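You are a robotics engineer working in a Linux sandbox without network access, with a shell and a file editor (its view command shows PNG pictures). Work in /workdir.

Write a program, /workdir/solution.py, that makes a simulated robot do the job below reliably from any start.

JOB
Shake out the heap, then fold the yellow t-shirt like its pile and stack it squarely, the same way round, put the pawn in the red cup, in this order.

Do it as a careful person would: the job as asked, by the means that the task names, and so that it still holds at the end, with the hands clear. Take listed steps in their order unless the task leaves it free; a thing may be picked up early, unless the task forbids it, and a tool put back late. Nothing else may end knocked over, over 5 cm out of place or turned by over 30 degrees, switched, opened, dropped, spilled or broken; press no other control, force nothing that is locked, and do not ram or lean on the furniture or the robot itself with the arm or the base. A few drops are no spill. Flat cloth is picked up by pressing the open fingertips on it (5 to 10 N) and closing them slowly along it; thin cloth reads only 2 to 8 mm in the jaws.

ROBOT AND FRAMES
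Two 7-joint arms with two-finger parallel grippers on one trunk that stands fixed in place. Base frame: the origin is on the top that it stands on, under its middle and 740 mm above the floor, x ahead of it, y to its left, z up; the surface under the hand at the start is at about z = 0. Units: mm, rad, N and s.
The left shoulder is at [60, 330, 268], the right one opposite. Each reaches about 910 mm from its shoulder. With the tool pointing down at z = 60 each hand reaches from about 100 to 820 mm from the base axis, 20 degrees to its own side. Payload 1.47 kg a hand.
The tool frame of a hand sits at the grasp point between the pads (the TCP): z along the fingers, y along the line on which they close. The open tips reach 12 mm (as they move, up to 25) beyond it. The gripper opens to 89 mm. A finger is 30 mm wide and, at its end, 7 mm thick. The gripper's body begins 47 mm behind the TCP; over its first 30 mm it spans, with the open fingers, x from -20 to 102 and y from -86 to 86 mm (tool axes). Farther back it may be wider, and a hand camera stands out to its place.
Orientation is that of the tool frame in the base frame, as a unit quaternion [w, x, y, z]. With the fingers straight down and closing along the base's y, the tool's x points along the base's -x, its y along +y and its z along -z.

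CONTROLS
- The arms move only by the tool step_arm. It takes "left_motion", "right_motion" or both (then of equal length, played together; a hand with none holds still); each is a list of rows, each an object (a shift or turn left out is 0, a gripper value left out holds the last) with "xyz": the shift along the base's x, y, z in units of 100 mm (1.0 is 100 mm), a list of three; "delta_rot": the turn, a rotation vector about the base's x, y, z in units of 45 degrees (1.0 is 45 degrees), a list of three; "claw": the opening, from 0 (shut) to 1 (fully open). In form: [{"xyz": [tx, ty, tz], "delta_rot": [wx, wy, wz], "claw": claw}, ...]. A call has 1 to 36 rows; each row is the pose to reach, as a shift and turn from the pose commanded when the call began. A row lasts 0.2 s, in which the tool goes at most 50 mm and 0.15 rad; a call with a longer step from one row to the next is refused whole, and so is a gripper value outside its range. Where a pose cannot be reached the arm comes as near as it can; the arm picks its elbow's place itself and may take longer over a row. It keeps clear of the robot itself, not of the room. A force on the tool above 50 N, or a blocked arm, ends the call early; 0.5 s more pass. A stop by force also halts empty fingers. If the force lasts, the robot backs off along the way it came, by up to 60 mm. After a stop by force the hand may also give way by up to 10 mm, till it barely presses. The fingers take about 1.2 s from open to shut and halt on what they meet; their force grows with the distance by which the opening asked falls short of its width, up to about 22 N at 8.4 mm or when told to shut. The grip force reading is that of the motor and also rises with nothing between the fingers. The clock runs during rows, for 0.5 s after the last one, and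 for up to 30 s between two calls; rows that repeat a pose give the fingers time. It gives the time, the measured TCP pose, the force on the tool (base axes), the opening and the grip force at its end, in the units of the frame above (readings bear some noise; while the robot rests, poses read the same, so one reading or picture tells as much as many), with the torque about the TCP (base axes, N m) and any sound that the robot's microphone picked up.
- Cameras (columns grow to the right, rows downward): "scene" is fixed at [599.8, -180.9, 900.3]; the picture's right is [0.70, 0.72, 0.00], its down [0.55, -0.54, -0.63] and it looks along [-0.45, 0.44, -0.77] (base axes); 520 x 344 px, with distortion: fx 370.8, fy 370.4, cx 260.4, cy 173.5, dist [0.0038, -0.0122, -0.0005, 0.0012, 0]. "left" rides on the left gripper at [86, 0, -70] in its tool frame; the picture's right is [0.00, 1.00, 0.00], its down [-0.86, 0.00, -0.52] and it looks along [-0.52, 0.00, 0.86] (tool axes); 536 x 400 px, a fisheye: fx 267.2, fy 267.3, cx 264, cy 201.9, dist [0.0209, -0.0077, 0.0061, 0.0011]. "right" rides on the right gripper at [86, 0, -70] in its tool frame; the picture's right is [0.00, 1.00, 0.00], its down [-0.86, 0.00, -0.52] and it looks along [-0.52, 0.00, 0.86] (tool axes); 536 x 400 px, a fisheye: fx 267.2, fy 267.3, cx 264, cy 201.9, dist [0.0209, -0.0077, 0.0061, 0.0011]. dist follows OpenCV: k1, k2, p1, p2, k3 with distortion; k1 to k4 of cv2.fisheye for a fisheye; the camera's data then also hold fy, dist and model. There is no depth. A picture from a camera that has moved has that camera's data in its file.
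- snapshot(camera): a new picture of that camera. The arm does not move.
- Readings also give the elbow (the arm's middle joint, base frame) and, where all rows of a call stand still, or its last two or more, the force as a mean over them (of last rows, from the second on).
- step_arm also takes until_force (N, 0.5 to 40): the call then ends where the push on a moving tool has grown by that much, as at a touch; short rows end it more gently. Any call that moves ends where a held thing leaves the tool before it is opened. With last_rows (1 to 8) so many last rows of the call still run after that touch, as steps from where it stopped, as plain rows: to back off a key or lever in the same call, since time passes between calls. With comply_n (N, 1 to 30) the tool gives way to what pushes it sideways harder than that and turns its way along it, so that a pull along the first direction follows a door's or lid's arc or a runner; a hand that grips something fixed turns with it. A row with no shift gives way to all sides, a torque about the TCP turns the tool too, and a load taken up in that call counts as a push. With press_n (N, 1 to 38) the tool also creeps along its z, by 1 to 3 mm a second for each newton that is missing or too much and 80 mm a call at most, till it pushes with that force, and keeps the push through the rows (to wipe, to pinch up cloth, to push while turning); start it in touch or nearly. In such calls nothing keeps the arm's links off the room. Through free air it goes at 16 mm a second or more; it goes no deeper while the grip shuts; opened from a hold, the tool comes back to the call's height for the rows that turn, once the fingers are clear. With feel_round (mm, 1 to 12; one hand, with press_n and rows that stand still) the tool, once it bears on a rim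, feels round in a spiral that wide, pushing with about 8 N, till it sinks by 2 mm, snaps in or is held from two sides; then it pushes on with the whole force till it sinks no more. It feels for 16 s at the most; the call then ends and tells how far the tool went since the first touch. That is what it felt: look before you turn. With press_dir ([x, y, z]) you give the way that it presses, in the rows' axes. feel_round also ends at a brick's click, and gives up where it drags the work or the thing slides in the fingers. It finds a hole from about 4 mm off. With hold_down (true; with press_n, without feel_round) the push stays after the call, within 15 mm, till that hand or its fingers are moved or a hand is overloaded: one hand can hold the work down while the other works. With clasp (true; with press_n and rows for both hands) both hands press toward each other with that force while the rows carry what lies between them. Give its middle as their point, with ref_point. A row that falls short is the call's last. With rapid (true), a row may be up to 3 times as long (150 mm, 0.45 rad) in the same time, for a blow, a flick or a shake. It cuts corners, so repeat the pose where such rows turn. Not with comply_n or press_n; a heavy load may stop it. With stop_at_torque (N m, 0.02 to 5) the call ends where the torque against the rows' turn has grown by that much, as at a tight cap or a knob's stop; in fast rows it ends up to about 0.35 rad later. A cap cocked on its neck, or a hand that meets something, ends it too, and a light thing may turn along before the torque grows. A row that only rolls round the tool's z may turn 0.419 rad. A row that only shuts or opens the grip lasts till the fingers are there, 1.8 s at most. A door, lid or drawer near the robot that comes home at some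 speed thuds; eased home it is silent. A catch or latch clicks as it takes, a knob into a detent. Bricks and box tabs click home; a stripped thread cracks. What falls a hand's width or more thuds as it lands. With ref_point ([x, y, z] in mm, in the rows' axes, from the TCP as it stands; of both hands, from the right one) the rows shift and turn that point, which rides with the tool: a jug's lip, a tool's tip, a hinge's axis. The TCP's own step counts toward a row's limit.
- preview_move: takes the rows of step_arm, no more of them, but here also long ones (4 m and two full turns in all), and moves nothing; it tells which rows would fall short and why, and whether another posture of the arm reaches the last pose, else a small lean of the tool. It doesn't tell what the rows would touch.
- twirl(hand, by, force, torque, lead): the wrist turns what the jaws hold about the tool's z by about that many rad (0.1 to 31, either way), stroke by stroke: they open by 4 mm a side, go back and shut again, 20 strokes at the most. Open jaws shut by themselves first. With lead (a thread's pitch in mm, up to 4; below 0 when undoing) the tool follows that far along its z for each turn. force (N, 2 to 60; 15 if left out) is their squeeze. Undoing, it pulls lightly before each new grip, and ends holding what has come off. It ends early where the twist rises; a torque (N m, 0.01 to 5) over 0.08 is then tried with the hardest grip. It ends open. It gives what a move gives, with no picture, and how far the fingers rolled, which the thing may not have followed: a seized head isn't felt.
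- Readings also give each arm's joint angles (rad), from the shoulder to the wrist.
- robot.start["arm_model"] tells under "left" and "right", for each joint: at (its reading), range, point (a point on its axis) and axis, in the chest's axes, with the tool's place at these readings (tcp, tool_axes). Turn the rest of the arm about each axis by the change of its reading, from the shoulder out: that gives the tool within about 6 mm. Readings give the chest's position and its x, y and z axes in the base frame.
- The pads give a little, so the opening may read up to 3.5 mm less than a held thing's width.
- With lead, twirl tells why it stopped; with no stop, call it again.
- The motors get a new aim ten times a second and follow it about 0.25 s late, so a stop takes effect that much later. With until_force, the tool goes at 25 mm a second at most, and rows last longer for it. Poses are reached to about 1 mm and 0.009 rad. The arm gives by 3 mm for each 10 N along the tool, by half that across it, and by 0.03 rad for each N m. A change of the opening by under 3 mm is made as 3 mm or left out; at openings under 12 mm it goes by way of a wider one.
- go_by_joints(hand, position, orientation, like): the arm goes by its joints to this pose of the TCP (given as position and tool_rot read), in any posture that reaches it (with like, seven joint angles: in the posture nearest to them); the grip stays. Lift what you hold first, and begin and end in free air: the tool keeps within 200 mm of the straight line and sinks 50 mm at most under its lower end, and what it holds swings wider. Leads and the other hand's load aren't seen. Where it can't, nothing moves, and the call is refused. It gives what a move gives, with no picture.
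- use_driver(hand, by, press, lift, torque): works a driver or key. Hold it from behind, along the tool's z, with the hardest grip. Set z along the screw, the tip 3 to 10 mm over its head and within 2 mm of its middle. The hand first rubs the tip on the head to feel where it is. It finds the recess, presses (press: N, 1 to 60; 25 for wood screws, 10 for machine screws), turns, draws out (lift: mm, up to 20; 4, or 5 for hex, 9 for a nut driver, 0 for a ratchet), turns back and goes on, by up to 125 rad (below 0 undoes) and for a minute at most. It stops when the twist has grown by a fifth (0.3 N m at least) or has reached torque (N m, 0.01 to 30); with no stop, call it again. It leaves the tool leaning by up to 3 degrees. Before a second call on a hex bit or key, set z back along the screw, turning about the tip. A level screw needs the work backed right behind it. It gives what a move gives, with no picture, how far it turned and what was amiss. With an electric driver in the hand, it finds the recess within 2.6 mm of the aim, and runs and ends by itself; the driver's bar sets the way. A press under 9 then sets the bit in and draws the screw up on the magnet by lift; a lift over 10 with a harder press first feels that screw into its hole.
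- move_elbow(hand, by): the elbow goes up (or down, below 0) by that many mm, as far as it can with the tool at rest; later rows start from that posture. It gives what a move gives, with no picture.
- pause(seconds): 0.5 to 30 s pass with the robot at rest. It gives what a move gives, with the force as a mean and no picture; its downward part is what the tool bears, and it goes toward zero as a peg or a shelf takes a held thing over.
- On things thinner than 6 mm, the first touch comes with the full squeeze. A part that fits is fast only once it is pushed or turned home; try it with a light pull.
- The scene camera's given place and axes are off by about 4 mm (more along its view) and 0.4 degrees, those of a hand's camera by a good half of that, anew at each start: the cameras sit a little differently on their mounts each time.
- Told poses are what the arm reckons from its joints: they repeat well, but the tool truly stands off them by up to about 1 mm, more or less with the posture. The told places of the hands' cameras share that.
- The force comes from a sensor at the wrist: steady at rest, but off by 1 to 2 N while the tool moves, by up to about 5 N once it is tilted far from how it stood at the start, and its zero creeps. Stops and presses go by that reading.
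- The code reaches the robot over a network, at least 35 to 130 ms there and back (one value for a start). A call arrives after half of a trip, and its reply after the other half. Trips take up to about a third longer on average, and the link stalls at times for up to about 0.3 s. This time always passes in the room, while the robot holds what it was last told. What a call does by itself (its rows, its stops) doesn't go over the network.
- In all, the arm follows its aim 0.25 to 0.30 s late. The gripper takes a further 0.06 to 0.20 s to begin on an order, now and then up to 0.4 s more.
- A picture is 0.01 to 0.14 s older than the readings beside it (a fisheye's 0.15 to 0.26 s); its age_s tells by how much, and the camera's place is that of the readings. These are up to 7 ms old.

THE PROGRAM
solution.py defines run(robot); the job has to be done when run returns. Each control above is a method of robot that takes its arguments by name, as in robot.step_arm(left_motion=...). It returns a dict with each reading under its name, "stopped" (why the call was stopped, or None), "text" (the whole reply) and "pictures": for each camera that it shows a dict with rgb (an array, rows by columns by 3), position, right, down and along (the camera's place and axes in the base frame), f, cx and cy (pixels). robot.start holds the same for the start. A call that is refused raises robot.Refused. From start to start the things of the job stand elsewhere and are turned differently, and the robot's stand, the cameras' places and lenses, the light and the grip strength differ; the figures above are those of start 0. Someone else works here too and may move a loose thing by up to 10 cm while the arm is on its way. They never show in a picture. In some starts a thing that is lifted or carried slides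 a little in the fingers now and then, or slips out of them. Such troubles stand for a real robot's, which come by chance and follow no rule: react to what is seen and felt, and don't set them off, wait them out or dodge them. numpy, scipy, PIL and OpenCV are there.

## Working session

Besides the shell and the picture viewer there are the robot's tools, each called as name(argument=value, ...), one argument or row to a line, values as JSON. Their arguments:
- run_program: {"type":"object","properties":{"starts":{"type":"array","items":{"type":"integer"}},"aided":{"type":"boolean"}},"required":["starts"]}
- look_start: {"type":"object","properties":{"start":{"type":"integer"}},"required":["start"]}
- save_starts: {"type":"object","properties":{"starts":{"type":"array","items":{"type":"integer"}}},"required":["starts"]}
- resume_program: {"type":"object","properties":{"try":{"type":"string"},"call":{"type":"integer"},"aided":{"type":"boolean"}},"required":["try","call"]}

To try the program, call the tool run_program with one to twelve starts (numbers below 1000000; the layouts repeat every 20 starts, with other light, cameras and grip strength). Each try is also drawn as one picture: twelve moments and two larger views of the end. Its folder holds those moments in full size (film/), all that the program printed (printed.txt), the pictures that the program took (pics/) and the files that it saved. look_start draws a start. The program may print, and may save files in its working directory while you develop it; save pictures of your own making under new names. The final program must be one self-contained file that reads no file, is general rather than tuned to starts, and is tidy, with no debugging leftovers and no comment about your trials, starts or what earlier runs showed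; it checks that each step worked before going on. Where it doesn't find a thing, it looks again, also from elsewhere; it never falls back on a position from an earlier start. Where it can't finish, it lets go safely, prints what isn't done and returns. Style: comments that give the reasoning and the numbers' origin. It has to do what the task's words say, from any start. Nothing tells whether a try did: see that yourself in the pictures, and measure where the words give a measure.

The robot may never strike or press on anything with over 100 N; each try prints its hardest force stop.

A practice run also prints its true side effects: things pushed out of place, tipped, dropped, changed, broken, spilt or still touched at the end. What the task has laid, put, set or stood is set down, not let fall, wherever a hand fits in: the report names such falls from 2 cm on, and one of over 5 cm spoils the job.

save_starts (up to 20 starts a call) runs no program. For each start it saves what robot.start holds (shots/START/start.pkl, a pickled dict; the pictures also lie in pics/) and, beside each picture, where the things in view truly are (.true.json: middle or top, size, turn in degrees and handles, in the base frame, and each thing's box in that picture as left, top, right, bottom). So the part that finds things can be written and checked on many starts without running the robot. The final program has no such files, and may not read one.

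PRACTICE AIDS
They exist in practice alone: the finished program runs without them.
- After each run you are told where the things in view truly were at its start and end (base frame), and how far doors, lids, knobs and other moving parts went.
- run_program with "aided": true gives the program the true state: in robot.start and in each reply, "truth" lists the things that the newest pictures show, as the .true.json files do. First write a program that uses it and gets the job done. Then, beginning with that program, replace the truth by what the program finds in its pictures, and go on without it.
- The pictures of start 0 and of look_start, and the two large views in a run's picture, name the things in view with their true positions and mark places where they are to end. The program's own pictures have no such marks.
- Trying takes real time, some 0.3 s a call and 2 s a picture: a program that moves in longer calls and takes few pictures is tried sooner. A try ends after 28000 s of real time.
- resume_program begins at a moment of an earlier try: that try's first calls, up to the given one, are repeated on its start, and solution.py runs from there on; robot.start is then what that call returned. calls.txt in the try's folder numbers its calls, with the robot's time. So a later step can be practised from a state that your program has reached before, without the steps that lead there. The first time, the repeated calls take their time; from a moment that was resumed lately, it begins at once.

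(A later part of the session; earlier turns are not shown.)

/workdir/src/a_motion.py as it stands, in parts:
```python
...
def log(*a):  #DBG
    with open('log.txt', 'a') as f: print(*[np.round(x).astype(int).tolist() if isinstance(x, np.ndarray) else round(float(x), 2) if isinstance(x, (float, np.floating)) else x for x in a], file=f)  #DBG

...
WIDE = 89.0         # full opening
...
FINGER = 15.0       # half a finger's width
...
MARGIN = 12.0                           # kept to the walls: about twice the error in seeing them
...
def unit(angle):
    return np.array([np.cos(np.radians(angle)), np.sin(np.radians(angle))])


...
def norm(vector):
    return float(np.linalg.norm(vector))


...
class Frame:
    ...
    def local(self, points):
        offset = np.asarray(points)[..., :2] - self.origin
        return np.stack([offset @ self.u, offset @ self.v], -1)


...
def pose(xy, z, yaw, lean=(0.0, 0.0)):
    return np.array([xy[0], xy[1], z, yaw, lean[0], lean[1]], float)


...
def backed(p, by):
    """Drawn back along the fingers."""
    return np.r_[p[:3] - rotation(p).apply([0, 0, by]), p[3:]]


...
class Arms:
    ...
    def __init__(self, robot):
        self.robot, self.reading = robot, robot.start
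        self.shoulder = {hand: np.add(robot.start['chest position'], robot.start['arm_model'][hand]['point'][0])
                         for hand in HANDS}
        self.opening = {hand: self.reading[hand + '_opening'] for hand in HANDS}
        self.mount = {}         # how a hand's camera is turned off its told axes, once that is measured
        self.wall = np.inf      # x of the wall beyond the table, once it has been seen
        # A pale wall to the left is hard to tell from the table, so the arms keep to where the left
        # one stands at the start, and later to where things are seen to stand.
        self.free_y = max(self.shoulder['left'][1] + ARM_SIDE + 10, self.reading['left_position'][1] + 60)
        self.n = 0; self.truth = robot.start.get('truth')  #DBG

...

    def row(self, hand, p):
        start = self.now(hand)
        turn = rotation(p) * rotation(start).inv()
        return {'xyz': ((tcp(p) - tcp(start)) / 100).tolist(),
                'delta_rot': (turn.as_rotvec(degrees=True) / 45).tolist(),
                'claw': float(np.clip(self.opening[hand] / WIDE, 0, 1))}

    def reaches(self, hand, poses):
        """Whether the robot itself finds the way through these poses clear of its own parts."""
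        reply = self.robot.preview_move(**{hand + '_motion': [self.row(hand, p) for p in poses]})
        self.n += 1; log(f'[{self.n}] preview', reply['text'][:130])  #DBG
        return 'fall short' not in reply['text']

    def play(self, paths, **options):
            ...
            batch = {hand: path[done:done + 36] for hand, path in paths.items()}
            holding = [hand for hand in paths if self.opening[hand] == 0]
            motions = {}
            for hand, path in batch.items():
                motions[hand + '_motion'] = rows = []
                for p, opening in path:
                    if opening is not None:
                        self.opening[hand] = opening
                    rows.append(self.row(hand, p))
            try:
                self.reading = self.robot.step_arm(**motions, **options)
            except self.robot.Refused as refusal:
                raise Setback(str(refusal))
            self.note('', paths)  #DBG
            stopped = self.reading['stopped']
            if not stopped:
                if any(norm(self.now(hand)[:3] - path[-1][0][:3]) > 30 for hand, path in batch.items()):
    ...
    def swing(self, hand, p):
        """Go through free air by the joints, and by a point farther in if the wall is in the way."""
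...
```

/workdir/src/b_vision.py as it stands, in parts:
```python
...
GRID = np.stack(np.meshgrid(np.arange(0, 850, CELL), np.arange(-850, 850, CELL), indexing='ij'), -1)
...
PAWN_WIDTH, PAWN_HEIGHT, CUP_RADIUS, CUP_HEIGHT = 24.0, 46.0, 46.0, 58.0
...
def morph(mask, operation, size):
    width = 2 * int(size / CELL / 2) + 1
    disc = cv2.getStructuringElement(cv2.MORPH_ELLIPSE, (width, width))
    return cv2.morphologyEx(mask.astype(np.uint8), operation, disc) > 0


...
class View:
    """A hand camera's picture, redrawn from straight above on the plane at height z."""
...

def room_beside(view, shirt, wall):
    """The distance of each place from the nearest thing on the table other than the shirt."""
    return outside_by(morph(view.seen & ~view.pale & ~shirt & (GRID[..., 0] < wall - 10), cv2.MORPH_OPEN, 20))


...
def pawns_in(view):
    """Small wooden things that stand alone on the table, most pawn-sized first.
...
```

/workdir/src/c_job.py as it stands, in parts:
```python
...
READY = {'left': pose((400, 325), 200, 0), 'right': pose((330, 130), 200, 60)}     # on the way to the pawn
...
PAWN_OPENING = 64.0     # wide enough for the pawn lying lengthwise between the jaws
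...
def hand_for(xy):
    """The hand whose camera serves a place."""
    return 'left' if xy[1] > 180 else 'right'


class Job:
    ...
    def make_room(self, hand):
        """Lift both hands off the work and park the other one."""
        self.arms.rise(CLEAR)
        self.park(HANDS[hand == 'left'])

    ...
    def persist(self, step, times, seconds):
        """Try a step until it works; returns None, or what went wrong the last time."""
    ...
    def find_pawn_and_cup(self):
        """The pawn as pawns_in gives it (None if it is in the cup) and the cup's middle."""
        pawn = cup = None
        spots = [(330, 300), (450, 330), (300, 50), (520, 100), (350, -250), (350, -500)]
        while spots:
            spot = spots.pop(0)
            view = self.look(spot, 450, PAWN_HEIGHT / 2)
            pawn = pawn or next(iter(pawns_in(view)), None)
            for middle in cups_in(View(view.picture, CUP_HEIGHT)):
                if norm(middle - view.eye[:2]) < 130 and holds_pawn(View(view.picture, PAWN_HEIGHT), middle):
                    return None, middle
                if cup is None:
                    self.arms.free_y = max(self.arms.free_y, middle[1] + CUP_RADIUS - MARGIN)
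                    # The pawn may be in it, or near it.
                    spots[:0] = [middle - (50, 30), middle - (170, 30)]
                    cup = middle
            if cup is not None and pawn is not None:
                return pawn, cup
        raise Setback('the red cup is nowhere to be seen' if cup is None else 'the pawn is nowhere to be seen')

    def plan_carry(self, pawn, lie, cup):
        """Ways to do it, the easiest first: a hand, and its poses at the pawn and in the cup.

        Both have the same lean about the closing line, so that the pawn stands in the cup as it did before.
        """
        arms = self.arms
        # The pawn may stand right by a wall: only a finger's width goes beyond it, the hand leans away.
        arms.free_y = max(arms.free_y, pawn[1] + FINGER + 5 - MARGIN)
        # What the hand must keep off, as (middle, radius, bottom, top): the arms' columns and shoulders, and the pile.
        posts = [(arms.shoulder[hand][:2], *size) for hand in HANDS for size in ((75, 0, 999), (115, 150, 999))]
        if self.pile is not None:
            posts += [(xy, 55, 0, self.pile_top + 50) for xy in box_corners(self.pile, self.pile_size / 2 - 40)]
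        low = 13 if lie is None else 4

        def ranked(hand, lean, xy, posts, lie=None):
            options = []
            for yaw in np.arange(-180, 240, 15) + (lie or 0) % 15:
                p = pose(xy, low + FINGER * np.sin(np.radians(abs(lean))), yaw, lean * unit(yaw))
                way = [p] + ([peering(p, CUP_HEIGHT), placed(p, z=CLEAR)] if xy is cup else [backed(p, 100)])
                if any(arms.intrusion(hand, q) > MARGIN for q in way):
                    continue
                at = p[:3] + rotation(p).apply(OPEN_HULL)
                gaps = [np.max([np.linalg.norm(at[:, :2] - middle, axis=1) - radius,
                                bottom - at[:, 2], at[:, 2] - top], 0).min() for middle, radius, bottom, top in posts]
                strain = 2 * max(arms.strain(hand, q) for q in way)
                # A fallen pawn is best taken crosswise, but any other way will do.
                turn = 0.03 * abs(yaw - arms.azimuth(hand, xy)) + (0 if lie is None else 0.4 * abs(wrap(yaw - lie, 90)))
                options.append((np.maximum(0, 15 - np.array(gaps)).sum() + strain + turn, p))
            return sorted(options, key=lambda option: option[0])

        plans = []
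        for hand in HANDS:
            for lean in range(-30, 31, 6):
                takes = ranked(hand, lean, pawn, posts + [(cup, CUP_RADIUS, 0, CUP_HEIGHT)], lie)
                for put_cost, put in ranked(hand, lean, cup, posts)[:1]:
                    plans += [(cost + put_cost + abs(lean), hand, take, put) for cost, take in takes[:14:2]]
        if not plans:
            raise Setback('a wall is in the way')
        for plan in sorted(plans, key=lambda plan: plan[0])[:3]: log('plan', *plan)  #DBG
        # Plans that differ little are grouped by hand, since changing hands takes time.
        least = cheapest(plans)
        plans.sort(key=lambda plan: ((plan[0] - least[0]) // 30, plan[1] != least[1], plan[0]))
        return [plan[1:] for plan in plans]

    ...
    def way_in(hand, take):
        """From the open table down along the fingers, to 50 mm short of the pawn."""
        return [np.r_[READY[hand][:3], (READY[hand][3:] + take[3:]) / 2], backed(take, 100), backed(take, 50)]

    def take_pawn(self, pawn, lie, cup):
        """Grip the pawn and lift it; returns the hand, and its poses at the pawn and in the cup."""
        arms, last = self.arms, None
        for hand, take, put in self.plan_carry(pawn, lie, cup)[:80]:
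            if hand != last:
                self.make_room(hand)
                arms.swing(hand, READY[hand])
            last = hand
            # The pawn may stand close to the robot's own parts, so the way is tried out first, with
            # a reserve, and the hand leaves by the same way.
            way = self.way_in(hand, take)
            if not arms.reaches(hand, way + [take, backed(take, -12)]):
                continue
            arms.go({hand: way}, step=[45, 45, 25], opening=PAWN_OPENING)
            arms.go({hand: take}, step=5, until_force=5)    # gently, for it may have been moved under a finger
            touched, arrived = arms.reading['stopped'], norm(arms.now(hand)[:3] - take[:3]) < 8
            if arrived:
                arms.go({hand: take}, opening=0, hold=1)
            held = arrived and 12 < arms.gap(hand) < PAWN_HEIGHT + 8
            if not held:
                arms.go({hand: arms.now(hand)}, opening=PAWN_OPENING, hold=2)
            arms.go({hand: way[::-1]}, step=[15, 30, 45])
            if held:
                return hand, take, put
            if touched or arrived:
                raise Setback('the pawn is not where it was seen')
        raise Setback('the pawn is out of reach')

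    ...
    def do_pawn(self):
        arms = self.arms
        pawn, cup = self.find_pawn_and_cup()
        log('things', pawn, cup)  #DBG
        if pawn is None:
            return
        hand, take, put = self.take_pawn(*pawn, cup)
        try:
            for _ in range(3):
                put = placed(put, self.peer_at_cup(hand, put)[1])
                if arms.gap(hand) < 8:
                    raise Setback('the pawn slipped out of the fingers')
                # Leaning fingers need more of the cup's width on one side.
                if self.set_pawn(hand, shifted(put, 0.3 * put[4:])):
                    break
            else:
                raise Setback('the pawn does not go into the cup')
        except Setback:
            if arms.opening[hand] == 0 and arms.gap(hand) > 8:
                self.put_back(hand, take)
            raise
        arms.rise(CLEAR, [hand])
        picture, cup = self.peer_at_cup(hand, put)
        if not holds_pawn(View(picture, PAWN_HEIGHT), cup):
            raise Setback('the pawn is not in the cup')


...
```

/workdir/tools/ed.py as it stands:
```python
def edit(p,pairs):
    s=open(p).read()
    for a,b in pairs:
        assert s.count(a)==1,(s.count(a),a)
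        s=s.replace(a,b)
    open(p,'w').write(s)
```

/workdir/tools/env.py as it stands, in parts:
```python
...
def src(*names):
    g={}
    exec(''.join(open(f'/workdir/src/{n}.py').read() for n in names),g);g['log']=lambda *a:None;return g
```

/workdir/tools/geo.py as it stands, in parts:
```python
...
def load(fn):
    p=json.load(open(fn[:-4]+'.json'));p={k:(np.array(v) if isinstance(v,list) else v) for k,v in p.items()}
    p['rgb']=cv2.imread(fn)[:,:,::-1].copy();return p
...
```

```bash
cd /workdir; python3 - <<'E'
import sys;sys.path.insert(0,'tools')
from ed import edit
edit('src/b_vision.py',[
('''def room_beside(view''','''def left_edge(view):
    """The y at which the table ends on the left, for a view at its height; -inf if that does not show.

    The wall there is as pale as the table, but the shaded gap between them is darker by 20 % or more
    within 8 mm, all along a straight line. On the table no such line reaches 4 %.
    """
    rows = (GRID[:, 0, 0] > 150) & (GRID[:, 0, 0] < 600)
    light, seen = view.rgb[rows].mean(2), morph(view.seen, cv2.MORPH_ERODE, 12)[rows, 2:-2]
    drops = np.median(seen * (1 - light[:, 4:] / light[:, :-4]), axis=0)
    y = GRID[0, 2:-2, 1]
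    return min(y[(drops > 0.15) & (y > view.eye[1])], default=-np.inf)


def room_beside(view'''),
])
edit('src/a_motion.py',[
("""        # A pale wall to the left is hard to tell from the table, so the arms keep to where the left
        # one stands at the start, and later to where things are seen to stand.
""","""        # Until the wall to the left has been seen, the arms keep to where the left one stands at the
        # start, and to where things are seen to stand.
"""),
])
edit('src/c_job.py',[
("""            pawn = pawn or next(iter(pawns_in(view)), None)
""","""            if hand_for(spot) == 'left':
                self.arms.free_y = max(self.arms.free_y, left_edge(View(view.picture, 0)) - MARGIN)
            pawn = pawn or next(iter(pawns_in(view)), None)
"""),
("log('things', pawn, cup)","log('things', pawn, cup, 'free', arms.free_y)"),
])
E
cat > tools/t_edge.py <<'E'
import sys,glob,json,cv2,numpy as np,collections;sys.path.insert(0,'/workdir/tools')
from geo import load
from env import src
from multiprocessing import Pool
g=src('a_motion','b_vision');globals().update({k:v for k,v in g.items() if not k.startswith('__')})
def one(f):
    n=int(f.split('start')[1].split('/')[0])%20;wall=720 if n in(0,6,16) else 520 if n in(3,4,9) else 470
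    p=load(f)
    if p['position'][1]<170: return
    return wall,left_edge(View(p,0))-wall
if __name__=='__main__':
    print(sorted(collections.Counter(r for r in Pool(2).map(one,sorted(glob.glob('runs/*/v*_things.png'))) if r).items()))
E
python3 tools/t_edge.py
python3 - <<'E'
import glob,re
tot=0
for f in sorted(glob.glob('/workdir/runs/*/log.txt')):
    L=[l for l in open(f) if l.startswith('things')]
    if not L: continue
    tot+=1
    P=[tuple(round(float(x)) for x in re.findall(r'-?\d+\.?\d*',l)) for l in L]
    if len(P)>1 and any(abs(a-b)>15 for p in P[1:] for a,b in zip(p,P[0])):
        print(f[14:-8],list(dict.fromkeys(P))[:4],[l[8:45].strip() for l in open(f) if l.startswith('SETBACK')][-2:])
print(tot)
E
```

```text
[((470, np.float64(-10.0)), 16), ((470, np.float64(-8.0)), 6), ((470, np.float64(-6.0)), 36), ((470, np.float64(-4.0)), 26), ((470, np.float64(-2.0)), 40), ((470, np.float64(0.0)), 1), ((520, np.float64(-12.0)), 1), ((520, np.float64(-8.0)), 15), ((520, np.float64(-6.0)), 8), ((520, np.float64(-4.0)), 16), ((720, np.float64(-10.0)), 3), ((720, np.float64(-8.0)), 4), ((720, np.float64(-6.0)), 7), ((720, np.float64(-4.0)), 6), ((720, np.float64(-2.0)), 12), ((720, np.float64(0.0)), 9), ((720, np.float64(2.0)), 2)]
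021_start6 [(180, 606, 456, 558), (113, 551, 456, 557)] ['the pawn is not in the jaws']
022_start14 [(158, 263, 340, 360), (100, 226, 340, 359)] ['stopped (left hand): the force on the', 'the pawn is not in the jaws']
025_start28 [(164, 214, 283, 381), (167, 214, 283, 381), (283, 381)] ['the arms cannot get there', 'the arms cannot get there']
026_start22 [(202, 315, 408, 219), (204, 249, 408, 219)] ['the pawn is not in the jaws']
029_start14 [(158, 263, 340, 360), (108, 178, 339, 360)] ['the arms cannot get there', 'the arms cannot get there']
029_start3 [(212, 422, 338, 452), (153, 414, 338, 452)] ['the pawn is not in the jaws']
030_start15 [(297, 265, 343, 359), (363, 248, 343, 359)] ['the pawn is not where it was seen']
030_start17 [(182, 284, 356, 316), (172, 196, 356, 316), (214, 290, 356, 316), (213, 298, 104, 356, 316)] ['stopped in row 3 (right hand): the he', 'the pawn is not where it was seen']
031_start65 [(160, 268, 322, 274), (188, 305, 78, 322, 274), (188, 304, 80, 322, 273), (188, 305, 79, 321, 274)] ['the pawn is out of reach', 'the pawn is out of reach']
035_start242 [(202, 317, 410, 221), (202, 374, 410, 221)] ['the pawn is not where it was seen']
035_start259 [(174, 215, 290, 238), (121, 137, 290, 238)] ['the pawn is not where it was seen']
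039_start260 [(217, 613, 342, 630), (157, 584, 342, 631)] ['the pawn is not where it was seen']
039_start273 [(187, 374, 409, 240), (210, 411, 81, 409, 240)] ['stopped in row 9 (right hand): the he']
158
```

```bash
cd /workdir; cat > src/reach_map.py <<'E'

def run(robot):
    job=Job(robot);arms=job.arms
    job.persist(job.survey,2,100)
    (pawn,_),cup=job.find_pawn_and_cup()
    free=arms.free_y;edge=free+17
    spots=[pawn+d for d in ((0,0),(-7,7))]+[pawn+r*unit(a) for r in (60,95) for a in range(0,360,30)]
    spots=[np.array([s[0],min(s[1],edge-20)]) for s in spots]
    spots=[s for s in spots if norm(s-[60,330])>108 and norm(s-cup)>70 and s[0]>60 and (np.abs(job.pile.local(s))>job.pile_size/2+25).any()]
    res={}
    P={}
    for i,s in enumerate(spots):
        arms.free_y=free
        try: P[i]=job.plan_carry(s,None,cup)[:80]
        except Setback: P[i]=[]
    for hand in ('right','left'):
        job.make_room(hand);arms.swing(hand,READY[hand])
        for i,s in enumerate(spots):
            mine=[(k,t,p) for k,(h,t,p) in enumerate(P[i]) if h==hand and k<res.get(i,(999,))[0]]
            for k,take,put in mine[:25]:
                if arms.reaches(hand,job.way_in(hand,take)+[take,backed(take,-12)]):
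                    res[i]=(k,hand[0],round(take[3]),round(take[4:]@unit(take[3])));break
    print('cup',cup.round(),'free',free,'spots',len(spots),'late',[(spots[i].round().tolist(),*r) for i,r in res.items() if r[0]>8 or i<2],'NONE',[(s.round().tolist(),len(P[i])) for i,s in enumerate(spots) if i not in res],file=open('out.txt','w'))
E
python3 tools/mk.py src/a_motion.py src/b_vision.py src/v3.py src/c_job.py src/reach_map.py
```

```text
(no output)
```

run_program(
  starts=[269,270,273,262,263,264,274,277],
)

```text
start 269: the program ran to its end; ended at 51 s after 163 calls; force stops 0; side effects: none; picture: runs/040_start269/film.png
truly, at the start (base frame, mm): yellow t-shirt middle [371.0, -193.0, 35.0], its own corners (two of the hem, then the upper outer ends) [[272.0, -211.0, 2.0], [359.0, -230.0, 2.0], [449.0, -256.0, 6.0], [333.0, -101.0, 1.0]], the middle of its top edge [467.0, -156.0, 8.0], 23% lying open; pawn middle [186.0, 430.0, 23.0], turned -53.0 degrees; red cup middle [319.0, 421.0, 29.0], turned -99.0 degrees; folded yellow t-shirt middle [308.0, 105.0, 30.0], turned -103.0 degrees; folded yellow t-shirt middle [298.0, 99.0, 10.0], turned -106.0 degrees
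truly, at the end (base frame, mm): yellow t-shirt middle [371.0, -193.0, 35.0], its own corners (two of the hem, then the upper outer ends) [[272.0, -211.0, 2.0], [359.0, -230.0, 2.0], [449.0, -256.0, 6.0], [333.0, -101.0, 1.0]], the middle of its top edge [467.0, -156.0, 8.0], 23% lying open; pawn middle [186.0, 430.0, 23.0], turned -53.0 degrees; red cup middle [319.0, 421.0, 29.0], turned -99.0 degrees; folded yellow t-shirt middle [308.0, 105.0, 30.0], turned -103.0 degrees; folded yellow t-shirt middle [298.0, 99.0, 10.0], turned -106.0 degrees; folded green shorts middle [296.0, -537.0, 23.0], turned -89.0 degrees; folded green shorts middle [283.0, -547.0, 7.0], turned -91.0 degrees

start 270: the program ran to its end; ended at 50 s after 106 calls; force stops 0; side effects: none; picture: runs/040_start270/film.png
truly, at the start (base frame, mm): yellow t-shirt middle [319.0, -237.0, 35.0], its own corners (two of the hem, then the upper outer ends) [[418.0, -219.0, 2.0], [331.0, -200.0, 2.0], [241.0, -174.0, 6.0], [357.0, -329.0, 1.0]], the middle of its top edge [223.0, -274.0, 8.0], 22% lying open; pawn middle [170.0, 366.0, 23.0], turned -97.0 degrees; red cup middle [354.0, 343.0, 29.0], turned -96.0 degrees; folded yellow t-shirt middle [350.0, 10.0, 30.0], turned -99.0 degrees; folded yellow t-shirt middle [342.0, 4.0, 10.0], turned -101.0 degrees
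truly, at the end (base frame, mm): yellow t-shirt middle [319.0, -237.0, 35.0], its own corners (two of the hem, then the upper outer ends) [[418.0, -219.0, 2.0], [331.0, -200.0, 2.0], [241.0, -174.0, 6.0], [357.0, -329.0, 1.0]], the middle of its top edge [223.0, -274.0, 8.0], 22% lying open; pawn middle [170.0, 366.0, 23.0], turned -97.0 degrees; red cup middle [354.0, 343.0, 29.0], turned -96.0 degrees; folded yellow t-shirt middle [350.0, 10.0, 30.0], turned -99.0 degrees; folded yellow t-shirt middle [342.0, 4.0, 10.0], turned -101.0 degrees; folded green shorts middle [246.0, -587.0, 23.0], turned -89.0 degrees; folded green shorts middle [233.0, -597.0, 7.0], turned -91.0 degrees

start 273: the program ran to its end; ended at 41 s after 67 calls; force stops 0; side effects: none; picture: runs/040_start273/film.png
truly, at the start (base frame, mm): yellow t-shirt middle [319.0, -237.0, 35.0], its own corners (two of the hem, then the upper outer ends) [[418.0, -219.0, 2.0], [331.0, -200.0, 2.0], [241.0, -174.0, 6.0], [357.0, -329.0, 1.0]], the middle of its top edge [223.0, -274.0, 8.0], 22% lying open; pawn middle [186.0, 369.0, 23.0], turned -70.0 degrees; red cup middle [410.0, 235.0, 29.0], turned -85.0 degrees; folded yellow t-shirt middle [319.0, -10.0, 30.0], turned -64.0 degrees; folded yellow t-shirt middle [316.0, -17.0, 10.0], turned -67.0 degrees
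truly, at the end (base frame, mm): yellow t-shirt middle [319.0, -237.0, 35.0], its own corners (two of the hem, then the upper outer ends) [[418.0, -219.0, 2.0], [331.0, -200.0, 2.0], [241.0, -174.0, 6.0], [357.0, -329.0, 1.0]], the middle of its top edge [223.0, -274.0, 8.0], 22% lying open; pawn middle [186.0, 369.0, 23.0], turned -70.0 degrees; red cup middle [410.0, 235.0, 29.0], turned -85.0 degrees; folded yellow t-shirt middle [319.0, -10.0, 30.0], turned -64.0 degrees; folded green shorts middle [246.0, -587.0, 23.0], turned -89.0 degrees; folded yellow t-shirt middle [316.0, -17.0, 10.0], turned -67.0 degrees; folded green shorts middle [233.0, -597.0, 7.0], turned -91.0 degrees

start 262: the program ran to its end; ended at 44 s after 75 calls; force stops 0; side effects: none; picture: runs/040_start262/film.png
truly, at the start (base frame, mm): yellow t-shirt middle [321.0, -243.0, 35.0], its own corners (two of the hem, then the upper outer ends) [[222.0, -261.0, 2.0], [309.0, -280.0, 2.0], [399.0, -306.0, 6.0], [283.0, -151.0, 1.0]], the middle of its top edge [417.0, -206.0, 8.0], 23% lying open; pawn middle [201.0, 314.0, 23.0], turned -117.0 degrees; red cup middle [409.0, 218.0, 29.0], turned -91.0 degrees; folded yellow t-shirt middle [230.0, 102.0, 30.0], turned -100.0 degrees; folded yellow t-shirt middle [222.0, 96.0, 10.0], turned -103.0 degrees
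truly, at the end (base frame, mm): yellow t-shirt middle [321.0, -243.0, 35.0], its own corners (two of the hem, then the upper outer ends) [[222.0, -261.0, 2.0], [309.0, -280.0, 2.0], [399.0, -306.0, 6.0], [283.0, -151.0, 1.0]], the middle of its top edge [417.0, -206.0, 8.0], 23% lying open; pawn middle [201.0, 314.0, 23.0], turned -117.0 degrees; red cup middle [409.0, 218.0, 29.0], turned -91.0 degrees; folded yellow t-shirt middle [230.0, 102.0, 30.0], turned -100.0 degrees; folded yellow t-shirt middle [222.0, 96.0, 10.0], turned -103.0 degrees; folded green shorts middle [246.0, -587.0, 23.0], turned -89.0 degrees; folded green shorts middle [233.0, -597.0, 7.0], turned -91.0 degrees

start 263: the program ran to its end; ended at 55 s after 206 calls; force stops 0; side effects: none; picture: runs/040_start263/film.png
truly, at the start (base frame, mm): yellow t-shirt middle [369.0, -187.0, 35.0], its own corners (two of the hem, then the upper outer ends) [[468.0, -169.0, 2.0], [381.0, -150.0, 2.0], [291.0, -124.0, 6.0], [407.0, -279.0, 1.0]], the middle of its top edge [273.0, -224.0, 8.0], 22% lying open; pawn middle [210.0, 421.0, 23.0], turned -114.0 degrees; red cup middle [336.0, 450.0, 29.0], turned -84.0 degrees; folded yellow t-shirt middle [402.0, 108.0, 30.0], turned -81.0 degrees; folded yellow t-shirt middle [397.0, 104.0, 10.0], turned -84.0 degrees
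truly, at the end (base frame, mm): yellow t-shirt middle [369.0, -187.0, 35.0], its own corners (two of the hem, then the upper outer ends) [[468.0, -169.0, 2.0], [381.0, -150.0, 2.0], [291.0, -124.0, 6.0], [407.0, -279.0, 1.0]], the middle of its top edge [273.0, -224.0, 8.0], 22% lying open; pawn middle [210.0, 421.0, 23.0], turned -114.0 degrees; red cup middle [336.0, 450.0, 29.0], turned -84.0 degrees; folded yellow t-shirt middle [402.0, 108.0, 30.0], turned -81.0 degrees; folded yellow t-shirt middle [397.0, 104.0, 10.0], turned -84.0 degrees; folded green shorts middle [296.0, -537.0, 23.0], turned -89.0 degrees; folded green shorts middle [283.0, -547.0, 7.0], turned -91.0 degrees

start 264: the program ran to its end; ended at 45 s after 155 calls; force stops 0; side effects: none; picture: runs/040_start264/film.png
truly, at the start (base frame, mm): yellow t-shirt middle [371.0, -193.0, 35.0], its own corners (two of the hem, then the upper outer ends) [[272.0, -211.0, 2.0], [359.0, -230.0, 2.0], [449.0, -256.0, 6.0], [333.0, -101.0, 1.0]], the middle of its top edge [467.0, -156.0, 8.0], 23% lying open; pawn middle [201.0, 392.0, 23.0], turned -56.0 degrees; red cup middle [322.0, 367.0, 29.0], turned -107.0 degrees; folded yellow t-shirt middle [428.0, 140.0, 30.0], turned -105.0 degrees; folded yellow t-shirt middle [418.0, 134.0, 10.0], turned -108.0 degrees
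truly, at the end (base frame, mm): yellow t-shirt middle [371.0, -193.0, 35.0], its own corners (two of the hem, then the upper outer ends) [[272.0, -211.0, 2.0], [359.0, -230.0, 2.0], [449.0, -256.0, 6.0], [333.0, -101.0, 1.0]], the middle of its top edge [467.0, -156.0, 8.0], 23% lying open; pawn middle [201.0, 392.0, 23.0], turned -56.0 degrees; red cup middle [322.0, 367.0, 29.0], turned -107.0 degrees; folded yellow t-shirt middle [428.0, 140.0, 30.0], turned -105.0 degrees; folded yellow t-shirt middle [418.0, 134.0, 10.0], turned -108.0 degrees; folded green shorts middle [296.0, -537.0, 23.0], turned -89.0 degrees; folded green shorts middle [283.0, -547.0, 7.0], turned -91.0 degrees

start 274: the program ran to its end; ended at 39 s after 36 calls; force stops 0; side effects: none; picture: runs/040_start274/film.png
truly, at the start (base frame, mm): yellow t-shirt middle [321.0, -243.0, 35.0], its own corners (two of the hem, then the upper outer ends) [[222.0, -261.0, 2.0], [309.0, -280.0, 2.0], [399.0, -306.0, 6.0], [283.0, -151.0, 1.0]], the middle of its top edge [417.0, -206.0, 8.0], 23% lying open; pawn middle [154.0, 262.0, 23.0], turned -61.0 degrees; red cup middle [336.0, 358.0, 29.0], turned -69.0 degrees; folded yellow t-shirt middle [321.0, 35.0, 30.0], turned -70.0 degrees; folded yellow t-shirt middle [317.0, 31.0, 10.0], turned -73.0 degrees
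truly, at the end (base frame, mm): yellow t-shirt middle [321.0, -243.0, 35.0], its own corners (two of the hem, then the upper outer ends) [[222.0, -261.0, 2.0], [309.0, -280.0, 2.0], [399.0, -306.0, 6.0], [283.0, -151.0, 1.0]], the middle of its top edge [417.0, -206.0, 8.0], 23% lying open; pawn middle [154.0, 262.0, 23.0], turned -61.0 degrees; red cup middle [336.0, 358.0, 29.0], turned -69.0 degrees; folded yellow t-shirt middle [321.0, 35.0, 30.0], turned -70.0 degrees; folded yellow t-shirt middle [317.0, 31.0, 10.0], turned -73.0 degrees; folded green shorts middle [246.0, -587.0, 23.0], turned -89.0 degrees; folded green shorts middle [233.0, -597.0, 7.0], turned -91.0 degrees

start 277: the program ran to its end; ended at 36 s after 34 calls; force stops 0; side effects: none; picture: runs/040_start277/film.png
truly, at the start (base frame, mm): yellow t-shirt middle [319.0, -237.0, 35.0], its own corners (two of the hem, then the upper outer ends) [[418.0, -219.0, 2.0], [331.0, -200.0, 2.0], [241.0, -174.0, 6.0], [357.0, -329.0, 1.0]], the middle of its top edge [223.0, -274.0, 8.0], 22% lying open; pawn middle [184.0, 282.0, 23.0], turned -122.0 degrees; red cup middle [357.0, 314.0, 29.0], turned -74.0 degrees; folded yellow t-shirt middle [376.0, 67.0, 30.0], turned -63.0 degrees; folded yellow t-shirt middle [373.0, 59.0, 10.0], turned -66.0 degrees
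truly, at the end (base frame, mm): yellow t-shirt middle [319.0, -237.0, 35.0], its own corners (two of the hem, then the upper outer ends) [[418.0, -219.0, 2.0], [331.0, -200.0, 2.0], [241.0, -174.0, 6.0], [357.0, -329.0, 1.0]], the middle of its top edge [223.0, -274.0, 8.0], 22% lying open; pawn middle [184.0, 282.0, 23.0], turned -122.0 degrees; red cup middle [357.0, 314.0, 29.0], turned -74.0 degrees; folded yellow t-shirt middle [376.0, 67.0, 30.0], turned -63.0 degrees; folded yellow t-shirt middle [373.0, 59.0, 10.0], turned -66.0 degrees; folded green shorts middle [246.0, -587.0, 23.0], turned -89.0 degrees; folded green shorts middle [233.0, -597.0, 7.0], turned -91.0 degrees
```

```bash
cd /workdir; for d in runs/040_*; do echo $d; cat $d/out.txt | sed 's/\.0//g'; done
```

```text
runs/040_start262
cup [410. 220.] free 455.1 spots 20 late [([203, 315], 0, 'r', 135, 6), ([196, 322], 0, 'r', 135, 6)] NONE [([155, 397], 60)]
runs/040_start263
cup [337. 452.] free 504 spots 22 late [([212, 423], 0, 'l', -15, -24), ([205, 430], 0, 'l', 165, 24)] NONE [([212, 501], 4), ([165, 501], 3), ([130, 470], 26), ([117, 423], 80)]
runs/040_start264
cup [323. 370.] free 504 spots 17 late [([202, 395], 0, 'r', 135, 12), ([195, 402], 0, 'r', 135, 18)] NONE [([154, 477], 20), ([119, 443], 80)]
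runs/040_start269
cup [317. 422.] free 502 spots 19 late [([185, 432], 0, 'r', 135, 30), ([178, 439], 0, 'r', 135, 30)] NONE [([185, 492], 3), ([155, 484], 10), ([133, 462], 42), ([125, 432], 80), ([185, 499], 3), ([138, 499], 3), ([103, 479], 16)]
runs/040_start270
cup [355. 344.] free 455 spots 18 late [([170, 367], 1, 'r', -15, -18)] NONE [([163, 374], 80), ([170, 427], 14), ([140, 419], 24), ([170, 452], 2), ([123, 449], 2)]
runs/040_start273
cup [409. 240.] free 456 spots 18 late [([187, 374], 0, 'r', 150, 6), ([180, 381], 0, 'l', -15, -30)] NONE [([187, 434], 11), ([157, 426], 19), ([187, 453], 2), ([140, 453], 2)]
runs/040_start274
cup [338. 361.] free 456 spots 16 late [([155, 263], 1, 'r', -15, -30), ([215, 263], 0, 'r', 75, 12)] NONE []
runs/040_start277
cup [355. 312.] free 455 spots 18 late [([184, 281], 1, 'r', 210, 6), ([178, 288], 0, 'r', -15, -30)] NONE []
```

```bash
cd /workdir; python3 - <<'E'
import sys;sys.path.insert(0,'tools')
from ed import edit
edit('src/c_job.py',[
("""        Both have the same lean about the closing line, so that the pawn stands in the cup as it did before.
""","""        Both have the same lean about the closing line, so that the pawn stands in the cup as it did
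        before. The cup admits 30 degrees; a pawn in a corner is taken with up to 18 more, and rights
        itself when it is let go, since it topples only at 27.
"""),
("""                p = pose(xy, low + FINGER * np.sin(np.radians(abs(lean))), yaw, lean * unit(yaw))
""","""                past = (lean - np.clip(lean, -30, 30)) / 3 * unit(yaw)     # or only the pads' corners would grip
                p = pose(xy + past, low + FINGER * np.sin(np.radians(abs(lean))), yaw, lean * unit(yaw))
"""),
("""            for lean in range(-30, 31, 6):
                takes = ranked(hand, lean, pawn, posts + [(cup, CUP_RADIUS, 0, CUP_HEIGHT)], lie)
                for put_cost, put in ranked(hand, lean, cup, posts)[:1]:
                    plans += [(cost + put_cost + abs(lean), hand, take, put) for cost, take in takes[:14:2]]
""","""            for lean in range(-36, 49, 6):      # any farther the other way, the camera would meet the table
                takes = ranked(hand, lean, pawn, posts + [(cup, CUP_RADIUS, 0, CUP_HEIGHT)], lie)
                slant = abs(lean) + max(0, abs(lean) - 30)
                for put_cost, put in ranked(hand, np.clip(lean, -30, 30), cup, posts)[:1]:
                    plans += [(cost + put_cost + slant, hand, take, put) for cost, take in takes[:14:2]]
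"""),
("self.plan_carry(pawn, lie, cup)[:80]:","self.plan_carry(pawn, lie, cup)[:120]:"),
("arms.reaches(hand, way + [take, backed(take, -12)])","arms.reaches(hand, way + [take, backed(take, -12)], PAWN_OPENING)"),
])
edit('src/a_motion.py',[
("    def row(self, hand, p):","    def row(self, hand, p, opening):"),
("np.clip(self.opening[hand] / WIDE, 0, 1)","np.clip(opening / WIDE, 0, 1)"),
("    def reaches(self, hand, poses):","    def reaches(self, hand, poses, opening):"),
("[self.row(hand, p) for p in poses]","[self.row(hand, p, opening) for p in poses]"),
("rows.append(self.row(hand, p))","rows.append(self.row(hand, p, self.opening[hand]))"),
])
edit('src/reach_map.py',[("[take,backed(take,-12)])","[take,backed(take,-12)],PAWN_OPENING)"),("[:80]","[:120]"),("mine[:25]","mine[:45]"),("if r[0]>8 or i<2","if r[0]>8 or i<2 or abs(r[3])>30")])
E
python3 tools/t_plan.py src | cut -c1-120; python3 tools/mk.py src/a_motion.py src/b_vision.py src/v3.py src/c_job.py src/reach_map.py
```

```text
 0 [217. 608.] [342. 625.] free 684 n 182 left yaw 60 lean 12 put 45 clear take 39 put 36 worst5 36 strain 0 1
 1 [277. 366.] [367. 284.] free 455 n 147 right yaw 60 lean 6 put 60 clear take 22 put 104 worst5 13 strain 0 0
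 2 [201. 314.] [409. 218.] free 455 n 151 right yaw 135 lean 6 put 60 clear take 89 put 170 worst5 74 strain 0 0
 3 [210. 421.] [336. 450.] free 508 n 162 left yaw -15 lean -24 put -45 clear take 31 put 28 worst5 12 strain 0 0
 4 [201. 392.] [322. 367.] free 455 n 111 right yaw 135 lean 12 put 75 clear take 69 put 72 worst5 69 strain 0 0
 5 [157. 268.] [321. 273.] free 455 n 137 right yaw 105 lean 12 put 60 clear take 121 put 124 worst5 102 strain 0 0
 6 [183. 604.] [457. 555.] free 684 n 210 left yaw 45 lean 0 put 30 clear take 42 put 93 worst5 42 strain 0 0
 7 [175. 244.] [272. 350.] free 455 n 134 right yaw 105 lean 6 put 75 clear take 135 put 29 worst5 29 strain 0 0
 8 [161. 214.] [281. 384.] free 455 n 129 right yaw 90 lean 12 put 45 clear take 172 put 27 worst5 16 strain 0 0
 9 [186. 430.] [319. 421.] free 479 n 69 right yaw 135 lean 30 put 75 clear take 53 put 53 worst5 47 strain 0 0
10 [170. 366.] [354. 343.] free 455 n 155 right yaw 150 lean 12 put 60 clear take 40 put 54 worst5 34 strain 0 0
11 [194. 232.] [344. 313.] free 455 n 139 right yaw 75 lean 6 put 60 clear take 147 put 75 worst5 67 strain 0 0
12 [220. 234.] [367. 291.] free 455 n 144 right yaw 90 lean 0 put 60 clear take 132 put 89 worst5 89 strain 0 0
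13 [186. 369.] [410. 235.] free 455 n 140 right yaw 150 lean 6 put 60 clear take 33 put 153 worst5 33 strain 0 0
14 [154. 262.] [336. 358.] free 455 n 136 right yaw -15 lean -30 put -45 clear take 142 put 75 worst5 31 strain 0 0
15 [294. 263.] [340. 356.] free 455 n 163 right yaw 90 lean 12 put 75 clear take 123 put 33 worst5 33 strain 0 0
16 [173. 604.] [342. 578.] free 684 n 210 left yaw 45 lean 0 put 45 clear take 42 put 68 worst5 41 strain 0 0
17 [184. 282.] [357. 314.] free 455 n 145 right yaw 120 lean 6 put 60 clear take 106 put 74 worst5 74 strain 0 0
18 [196. 256.] [388. 244.] free 455 n 143 right yaw 90 lean 6 put 60 clear take 119 put 144 worst5 110 strain 0 0
19 [171. 217.] [288. 240.] free 455 n 135 right yaw 90 lean 0 put 75 clear take 149 put 130 worst5 118 strain 0 0
```

run_program(
  starts=[269,270,273,263],
)

```text
start 269: the program ran to its end; ended at 59 s after 241 calls; force stops 0; side effects: none; picture: runs/041_start269/film.png
truly, at the start (base frame, mm): yellow t-shirt middle [371.0, -193.0, 35.0], its own corners (two of the hem, then the upper outer ends) [[272.0, -211.0, 2.0], [359.0, -230.0, 2.0], [449.0, -256.0, 6.0], [333.0, -101.0, 1.0]], the middle of its top edge [467.0, -156.0, 8.0], 23% lying open; pawn middle [186.0, 430.0, 23.0], turned -53.0 degrees; red cup middle [319.0, 421.0, 29.0], turned -99.0 degrees; folded yellow t-shirt middle [308.0, 105.0, 30.0], turned -103.0 degrees; folded yellow t-shirt middle [298.0, 99.0, 10.0], turned -106.0 degrees
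truly, at the end (base frame, mm): yellow t-shirt middle [371.0, -193.0, 35.0], its own corners (two of the hem, then the upper outer ends) [[272.0, -211.0, 2.0], [359.0, -230.0, 2.0], [449.0, -256.0, 6.0], [333.0, -101.0, 1.0]], the middle of its top edge [467.0, -156.0, 8.0], 23% lying open; pawn middle [186.0, 430.0, 23.0], turned -53.0 degrees; red cup middle [319.0, 421.0, 29.0], turned -99.0 degrees; folded yellow t-shirt middle [308.0, 105.0, 30.0], turned -103.0 degrees; folded yellow t-shirt middle [298.0, 99.0, 10.0], turned -106.0 degrees; folded green shorts middle [296.0, -537.0, 23.0], turned -89.0 degrees; folded green shorts middle [283.0, -547.0, 7.0], turned -91.0 degrees

start 270: the program ran to its end; ended at 61 s after 174 calls; force stops 0; side effects: none; picture: runs/041_start270/film.png
truly, at the start (base frame, mm): yellow t-shirt middle [319.0, -237.0, 35.0], its own corners (two of the hem, then the upper outer ends) [[418.0, -219.0, 2.0], [331.0, -200.0, 2.0], [241.0, -174.0, 6.0], [357.0, -329.0, 1.0]], the middle of its top edge [223.0, -274.0, 8.0], 22% lying open; pawn middle [170.0, 366.0, 23.0], turned -97.0 degrees; red cup middle [354.0, 343.0, 29.0], turned -96.0 degrees; folded yellow t-shirt middle [350.0, 10.0, 30.0], turned -99.0 degrees; folded yellow t-shirt middle [342.0, 4.0, 10.0], turned -101.0 degrees
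truly, at the end (base frame, mm): yellow t-shirt middle [319.0, -237.0, 35.0], its own corners (two of the hem, then the upper outer ends) [[418.0, -219.0, 2.0], [331.0, -200.0, 2.0], [241.0, -174.0, 6.0], [357.0, -329.0, 1.0]], the middle of its top edge [223.0, -274.0, 8.0], 22% lying open; pawn middle [170.0, 366.0, 23.0], turned -97.0 degrees; red cup middle [354.0, 343.0, 29.0], turned -96.0 degrees; folded yellow t-shirt middle [350.0, 10.0, 30.0], turned -99.0 degrees; folded yellow t-shirt middle [342.0, 4.0, 10.0], turned -101.0 degrees; folded green shorts middle [246.0, -587.0, 23.0], turned -89.0 degrees; folded green shorts middle [233.0, -597.0, 7.0], turned -91.0 degrees

start 273: the program ran to its end; ended at 47 s after 97 calls; force stops 0; side effects: none; picture: runs/041_start273/film.png
truly, at the start (base frame, mm): yellow t-shirt middle [319.0, -237.0, 35.0], its own corners (two of the hem, then the upper outer ends) [[418.0, -219.0, 2.0], [331.0, -200.0, 2.0], [241.0, -174.0, 6.0], [357.0, -329.0, 1.0]], the middle of its top edge [223.0, -274.0, 8.0], 22% lying open; pawn middle [186.0, 369.0, 23.0], turned -70.0 degrees; red cup middle [410.0, 235.0, 29.0], turned -85.0 degrees; folded yellow t-shirt middle [319.0, -10.0, 30.0], turned -64.0 degrees; folded yellow t-shirt middle [316.0, -17.0, 10.0], turned -67.0 degrees
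truly, at the end (base frame, mm): yellow t-shirt middle [319.0, -237.0, 35.0], its own corners (two of the hem, then the upper outer ends) [[418.0, -219.0, 2.0], [331.0, -200.0, 2.0], [241.0, -174.0, 6.0], [357.0, -329.0, 1.0]], the middle of its top edge [223.0, -274.0, 8.0], 22% lying open; pawn middle [186.0, 369.0, 23.0], turned -70.0 degrees; red cup middle [410.0, 235.0, 29.0], turned -85.0 degrees; folded yellow t-shirt middle [319.0, -10.0, 30.0], turned -64.0 degrees; folded green shorts middle [246.0, -587.0, 23.0], turned -89.0 degrees; folded yellow t-shirt middle [316.0, -17.0, 10.0], turned -67.0 degrees; folded green shorts middle [233.0, -597.0, 7.0], turned -91.0 degrees

start 263: the program ran to its end; ended at 68 s after 318 calls; force stops 0; side effects: none; picture: runs/041_start263/film.png
truly, at the start (base frame, mm): yellow t-shirt middle [369.0, -187.0, 35.0], its own corners (two of the hem, then the upper outer ends) [[468.0, -169.0, 2.0], [381.0, -150.0, 2.0], [291.0, -124.0, 6.0], [407.0, -279.0, 1.0]], the middle of its top edge [273.0, -224.0, 8.0], 22% lying open; pawn middle [210.0, 421.0, 23.0], turned -114.0 degrees; red cup middle [336.0, 450.0, 29.0], turned -84.0 degrees; folded yellow t-shirt middle [402.0, 108.0, 30.0], turned -81.0 degrees; folded yellow t-shirt middle [397.0, 104.0, 10.0], turned -84.0 degrees
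truly, at the end (base frame, mm): yellow t-shirt middle [369.0, -187.0, 35.0], its own corners (two of the hem, then the upper outer ends) [[468.0, -169.0, 2.0], [381.0, -150.0, 2.0], [291.0, -124.0, 6.0], [407.0, -279.0, 1.0]], the middle of its top edge [273.0, -224.0, 8.0], 22% lying open; pawn middle [210.0, 421.0, 23.0], turned -114.0 degrees; red cup middle [336.0, 450.0, 29.0], turned -84.0 degrees; folded yellow t-shirt middle [402.0, 108.0, 30.0], turned -81.0 degrees; folded yellow t-shirt middle [397.0, 104.0, 10.0], turned -84.0 degrees; folded green shorts middle [296.0, -537.0, 23.0], turned -89.0 degrees; folded green shorts middle [283.0, -547.0, 7.0], turned -91.0 degrees
```

```bash
cd /workdir; for d in runs/041_*; do echo $d; cat $d/out.txt | sed 's/\.0//g'; done
```

```text
runs/041_start263
cup [337. 452.] free 504 spots 22 late [([212, 423], 0, 'l', -15, -24), ([205, 430], 0, 'l', 165, 24), ([182, 475], 0, 'r', 120, 36), ([260, 501], 0, 'r', 90, 48), ([212, 501], 1, 'r', -90, -36), ([160, 453], 6, 'l', 150, 42)] NONE [([165, 501], 5), ([130, 470], 46), ([117, 423], 120)]
runs/041_start269
cup [317. 422.] free 504 spots 19 late [([185, 432], 0, 'r', 135, 30), ([178, 439], 0, 'r', 135, 30), ([185, 492], 0, 'r', -75, -36), ([233, 501], 0, 'r', -90, -36)] NONE [([155, 484], 22), ([133, 462], 67), ([125, 432], 120), ([185, 501], 5), ([138, 501], 5), ([103, 479], 30)]
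runs/041_start270
cup [355. 344.] free 455 spots 18 late [([170, 367], 1, 'r', -15, -18)] NONE [([163, 374], 120), ([170, 427], 33), ([140, 419], 40), ([170, 452], 4), ([123, 449], 4)]
runs/041_start273
cup [408. 240.] free 456 spots 18 late [([187, 374], 0, 'r', 150, 6), ([180, 381], 0, 'l', -15, -30)] NONE [([187, 434], 21), ([157, 426], 35), ([187, 453], 4), ([139, 453], 4)]
```

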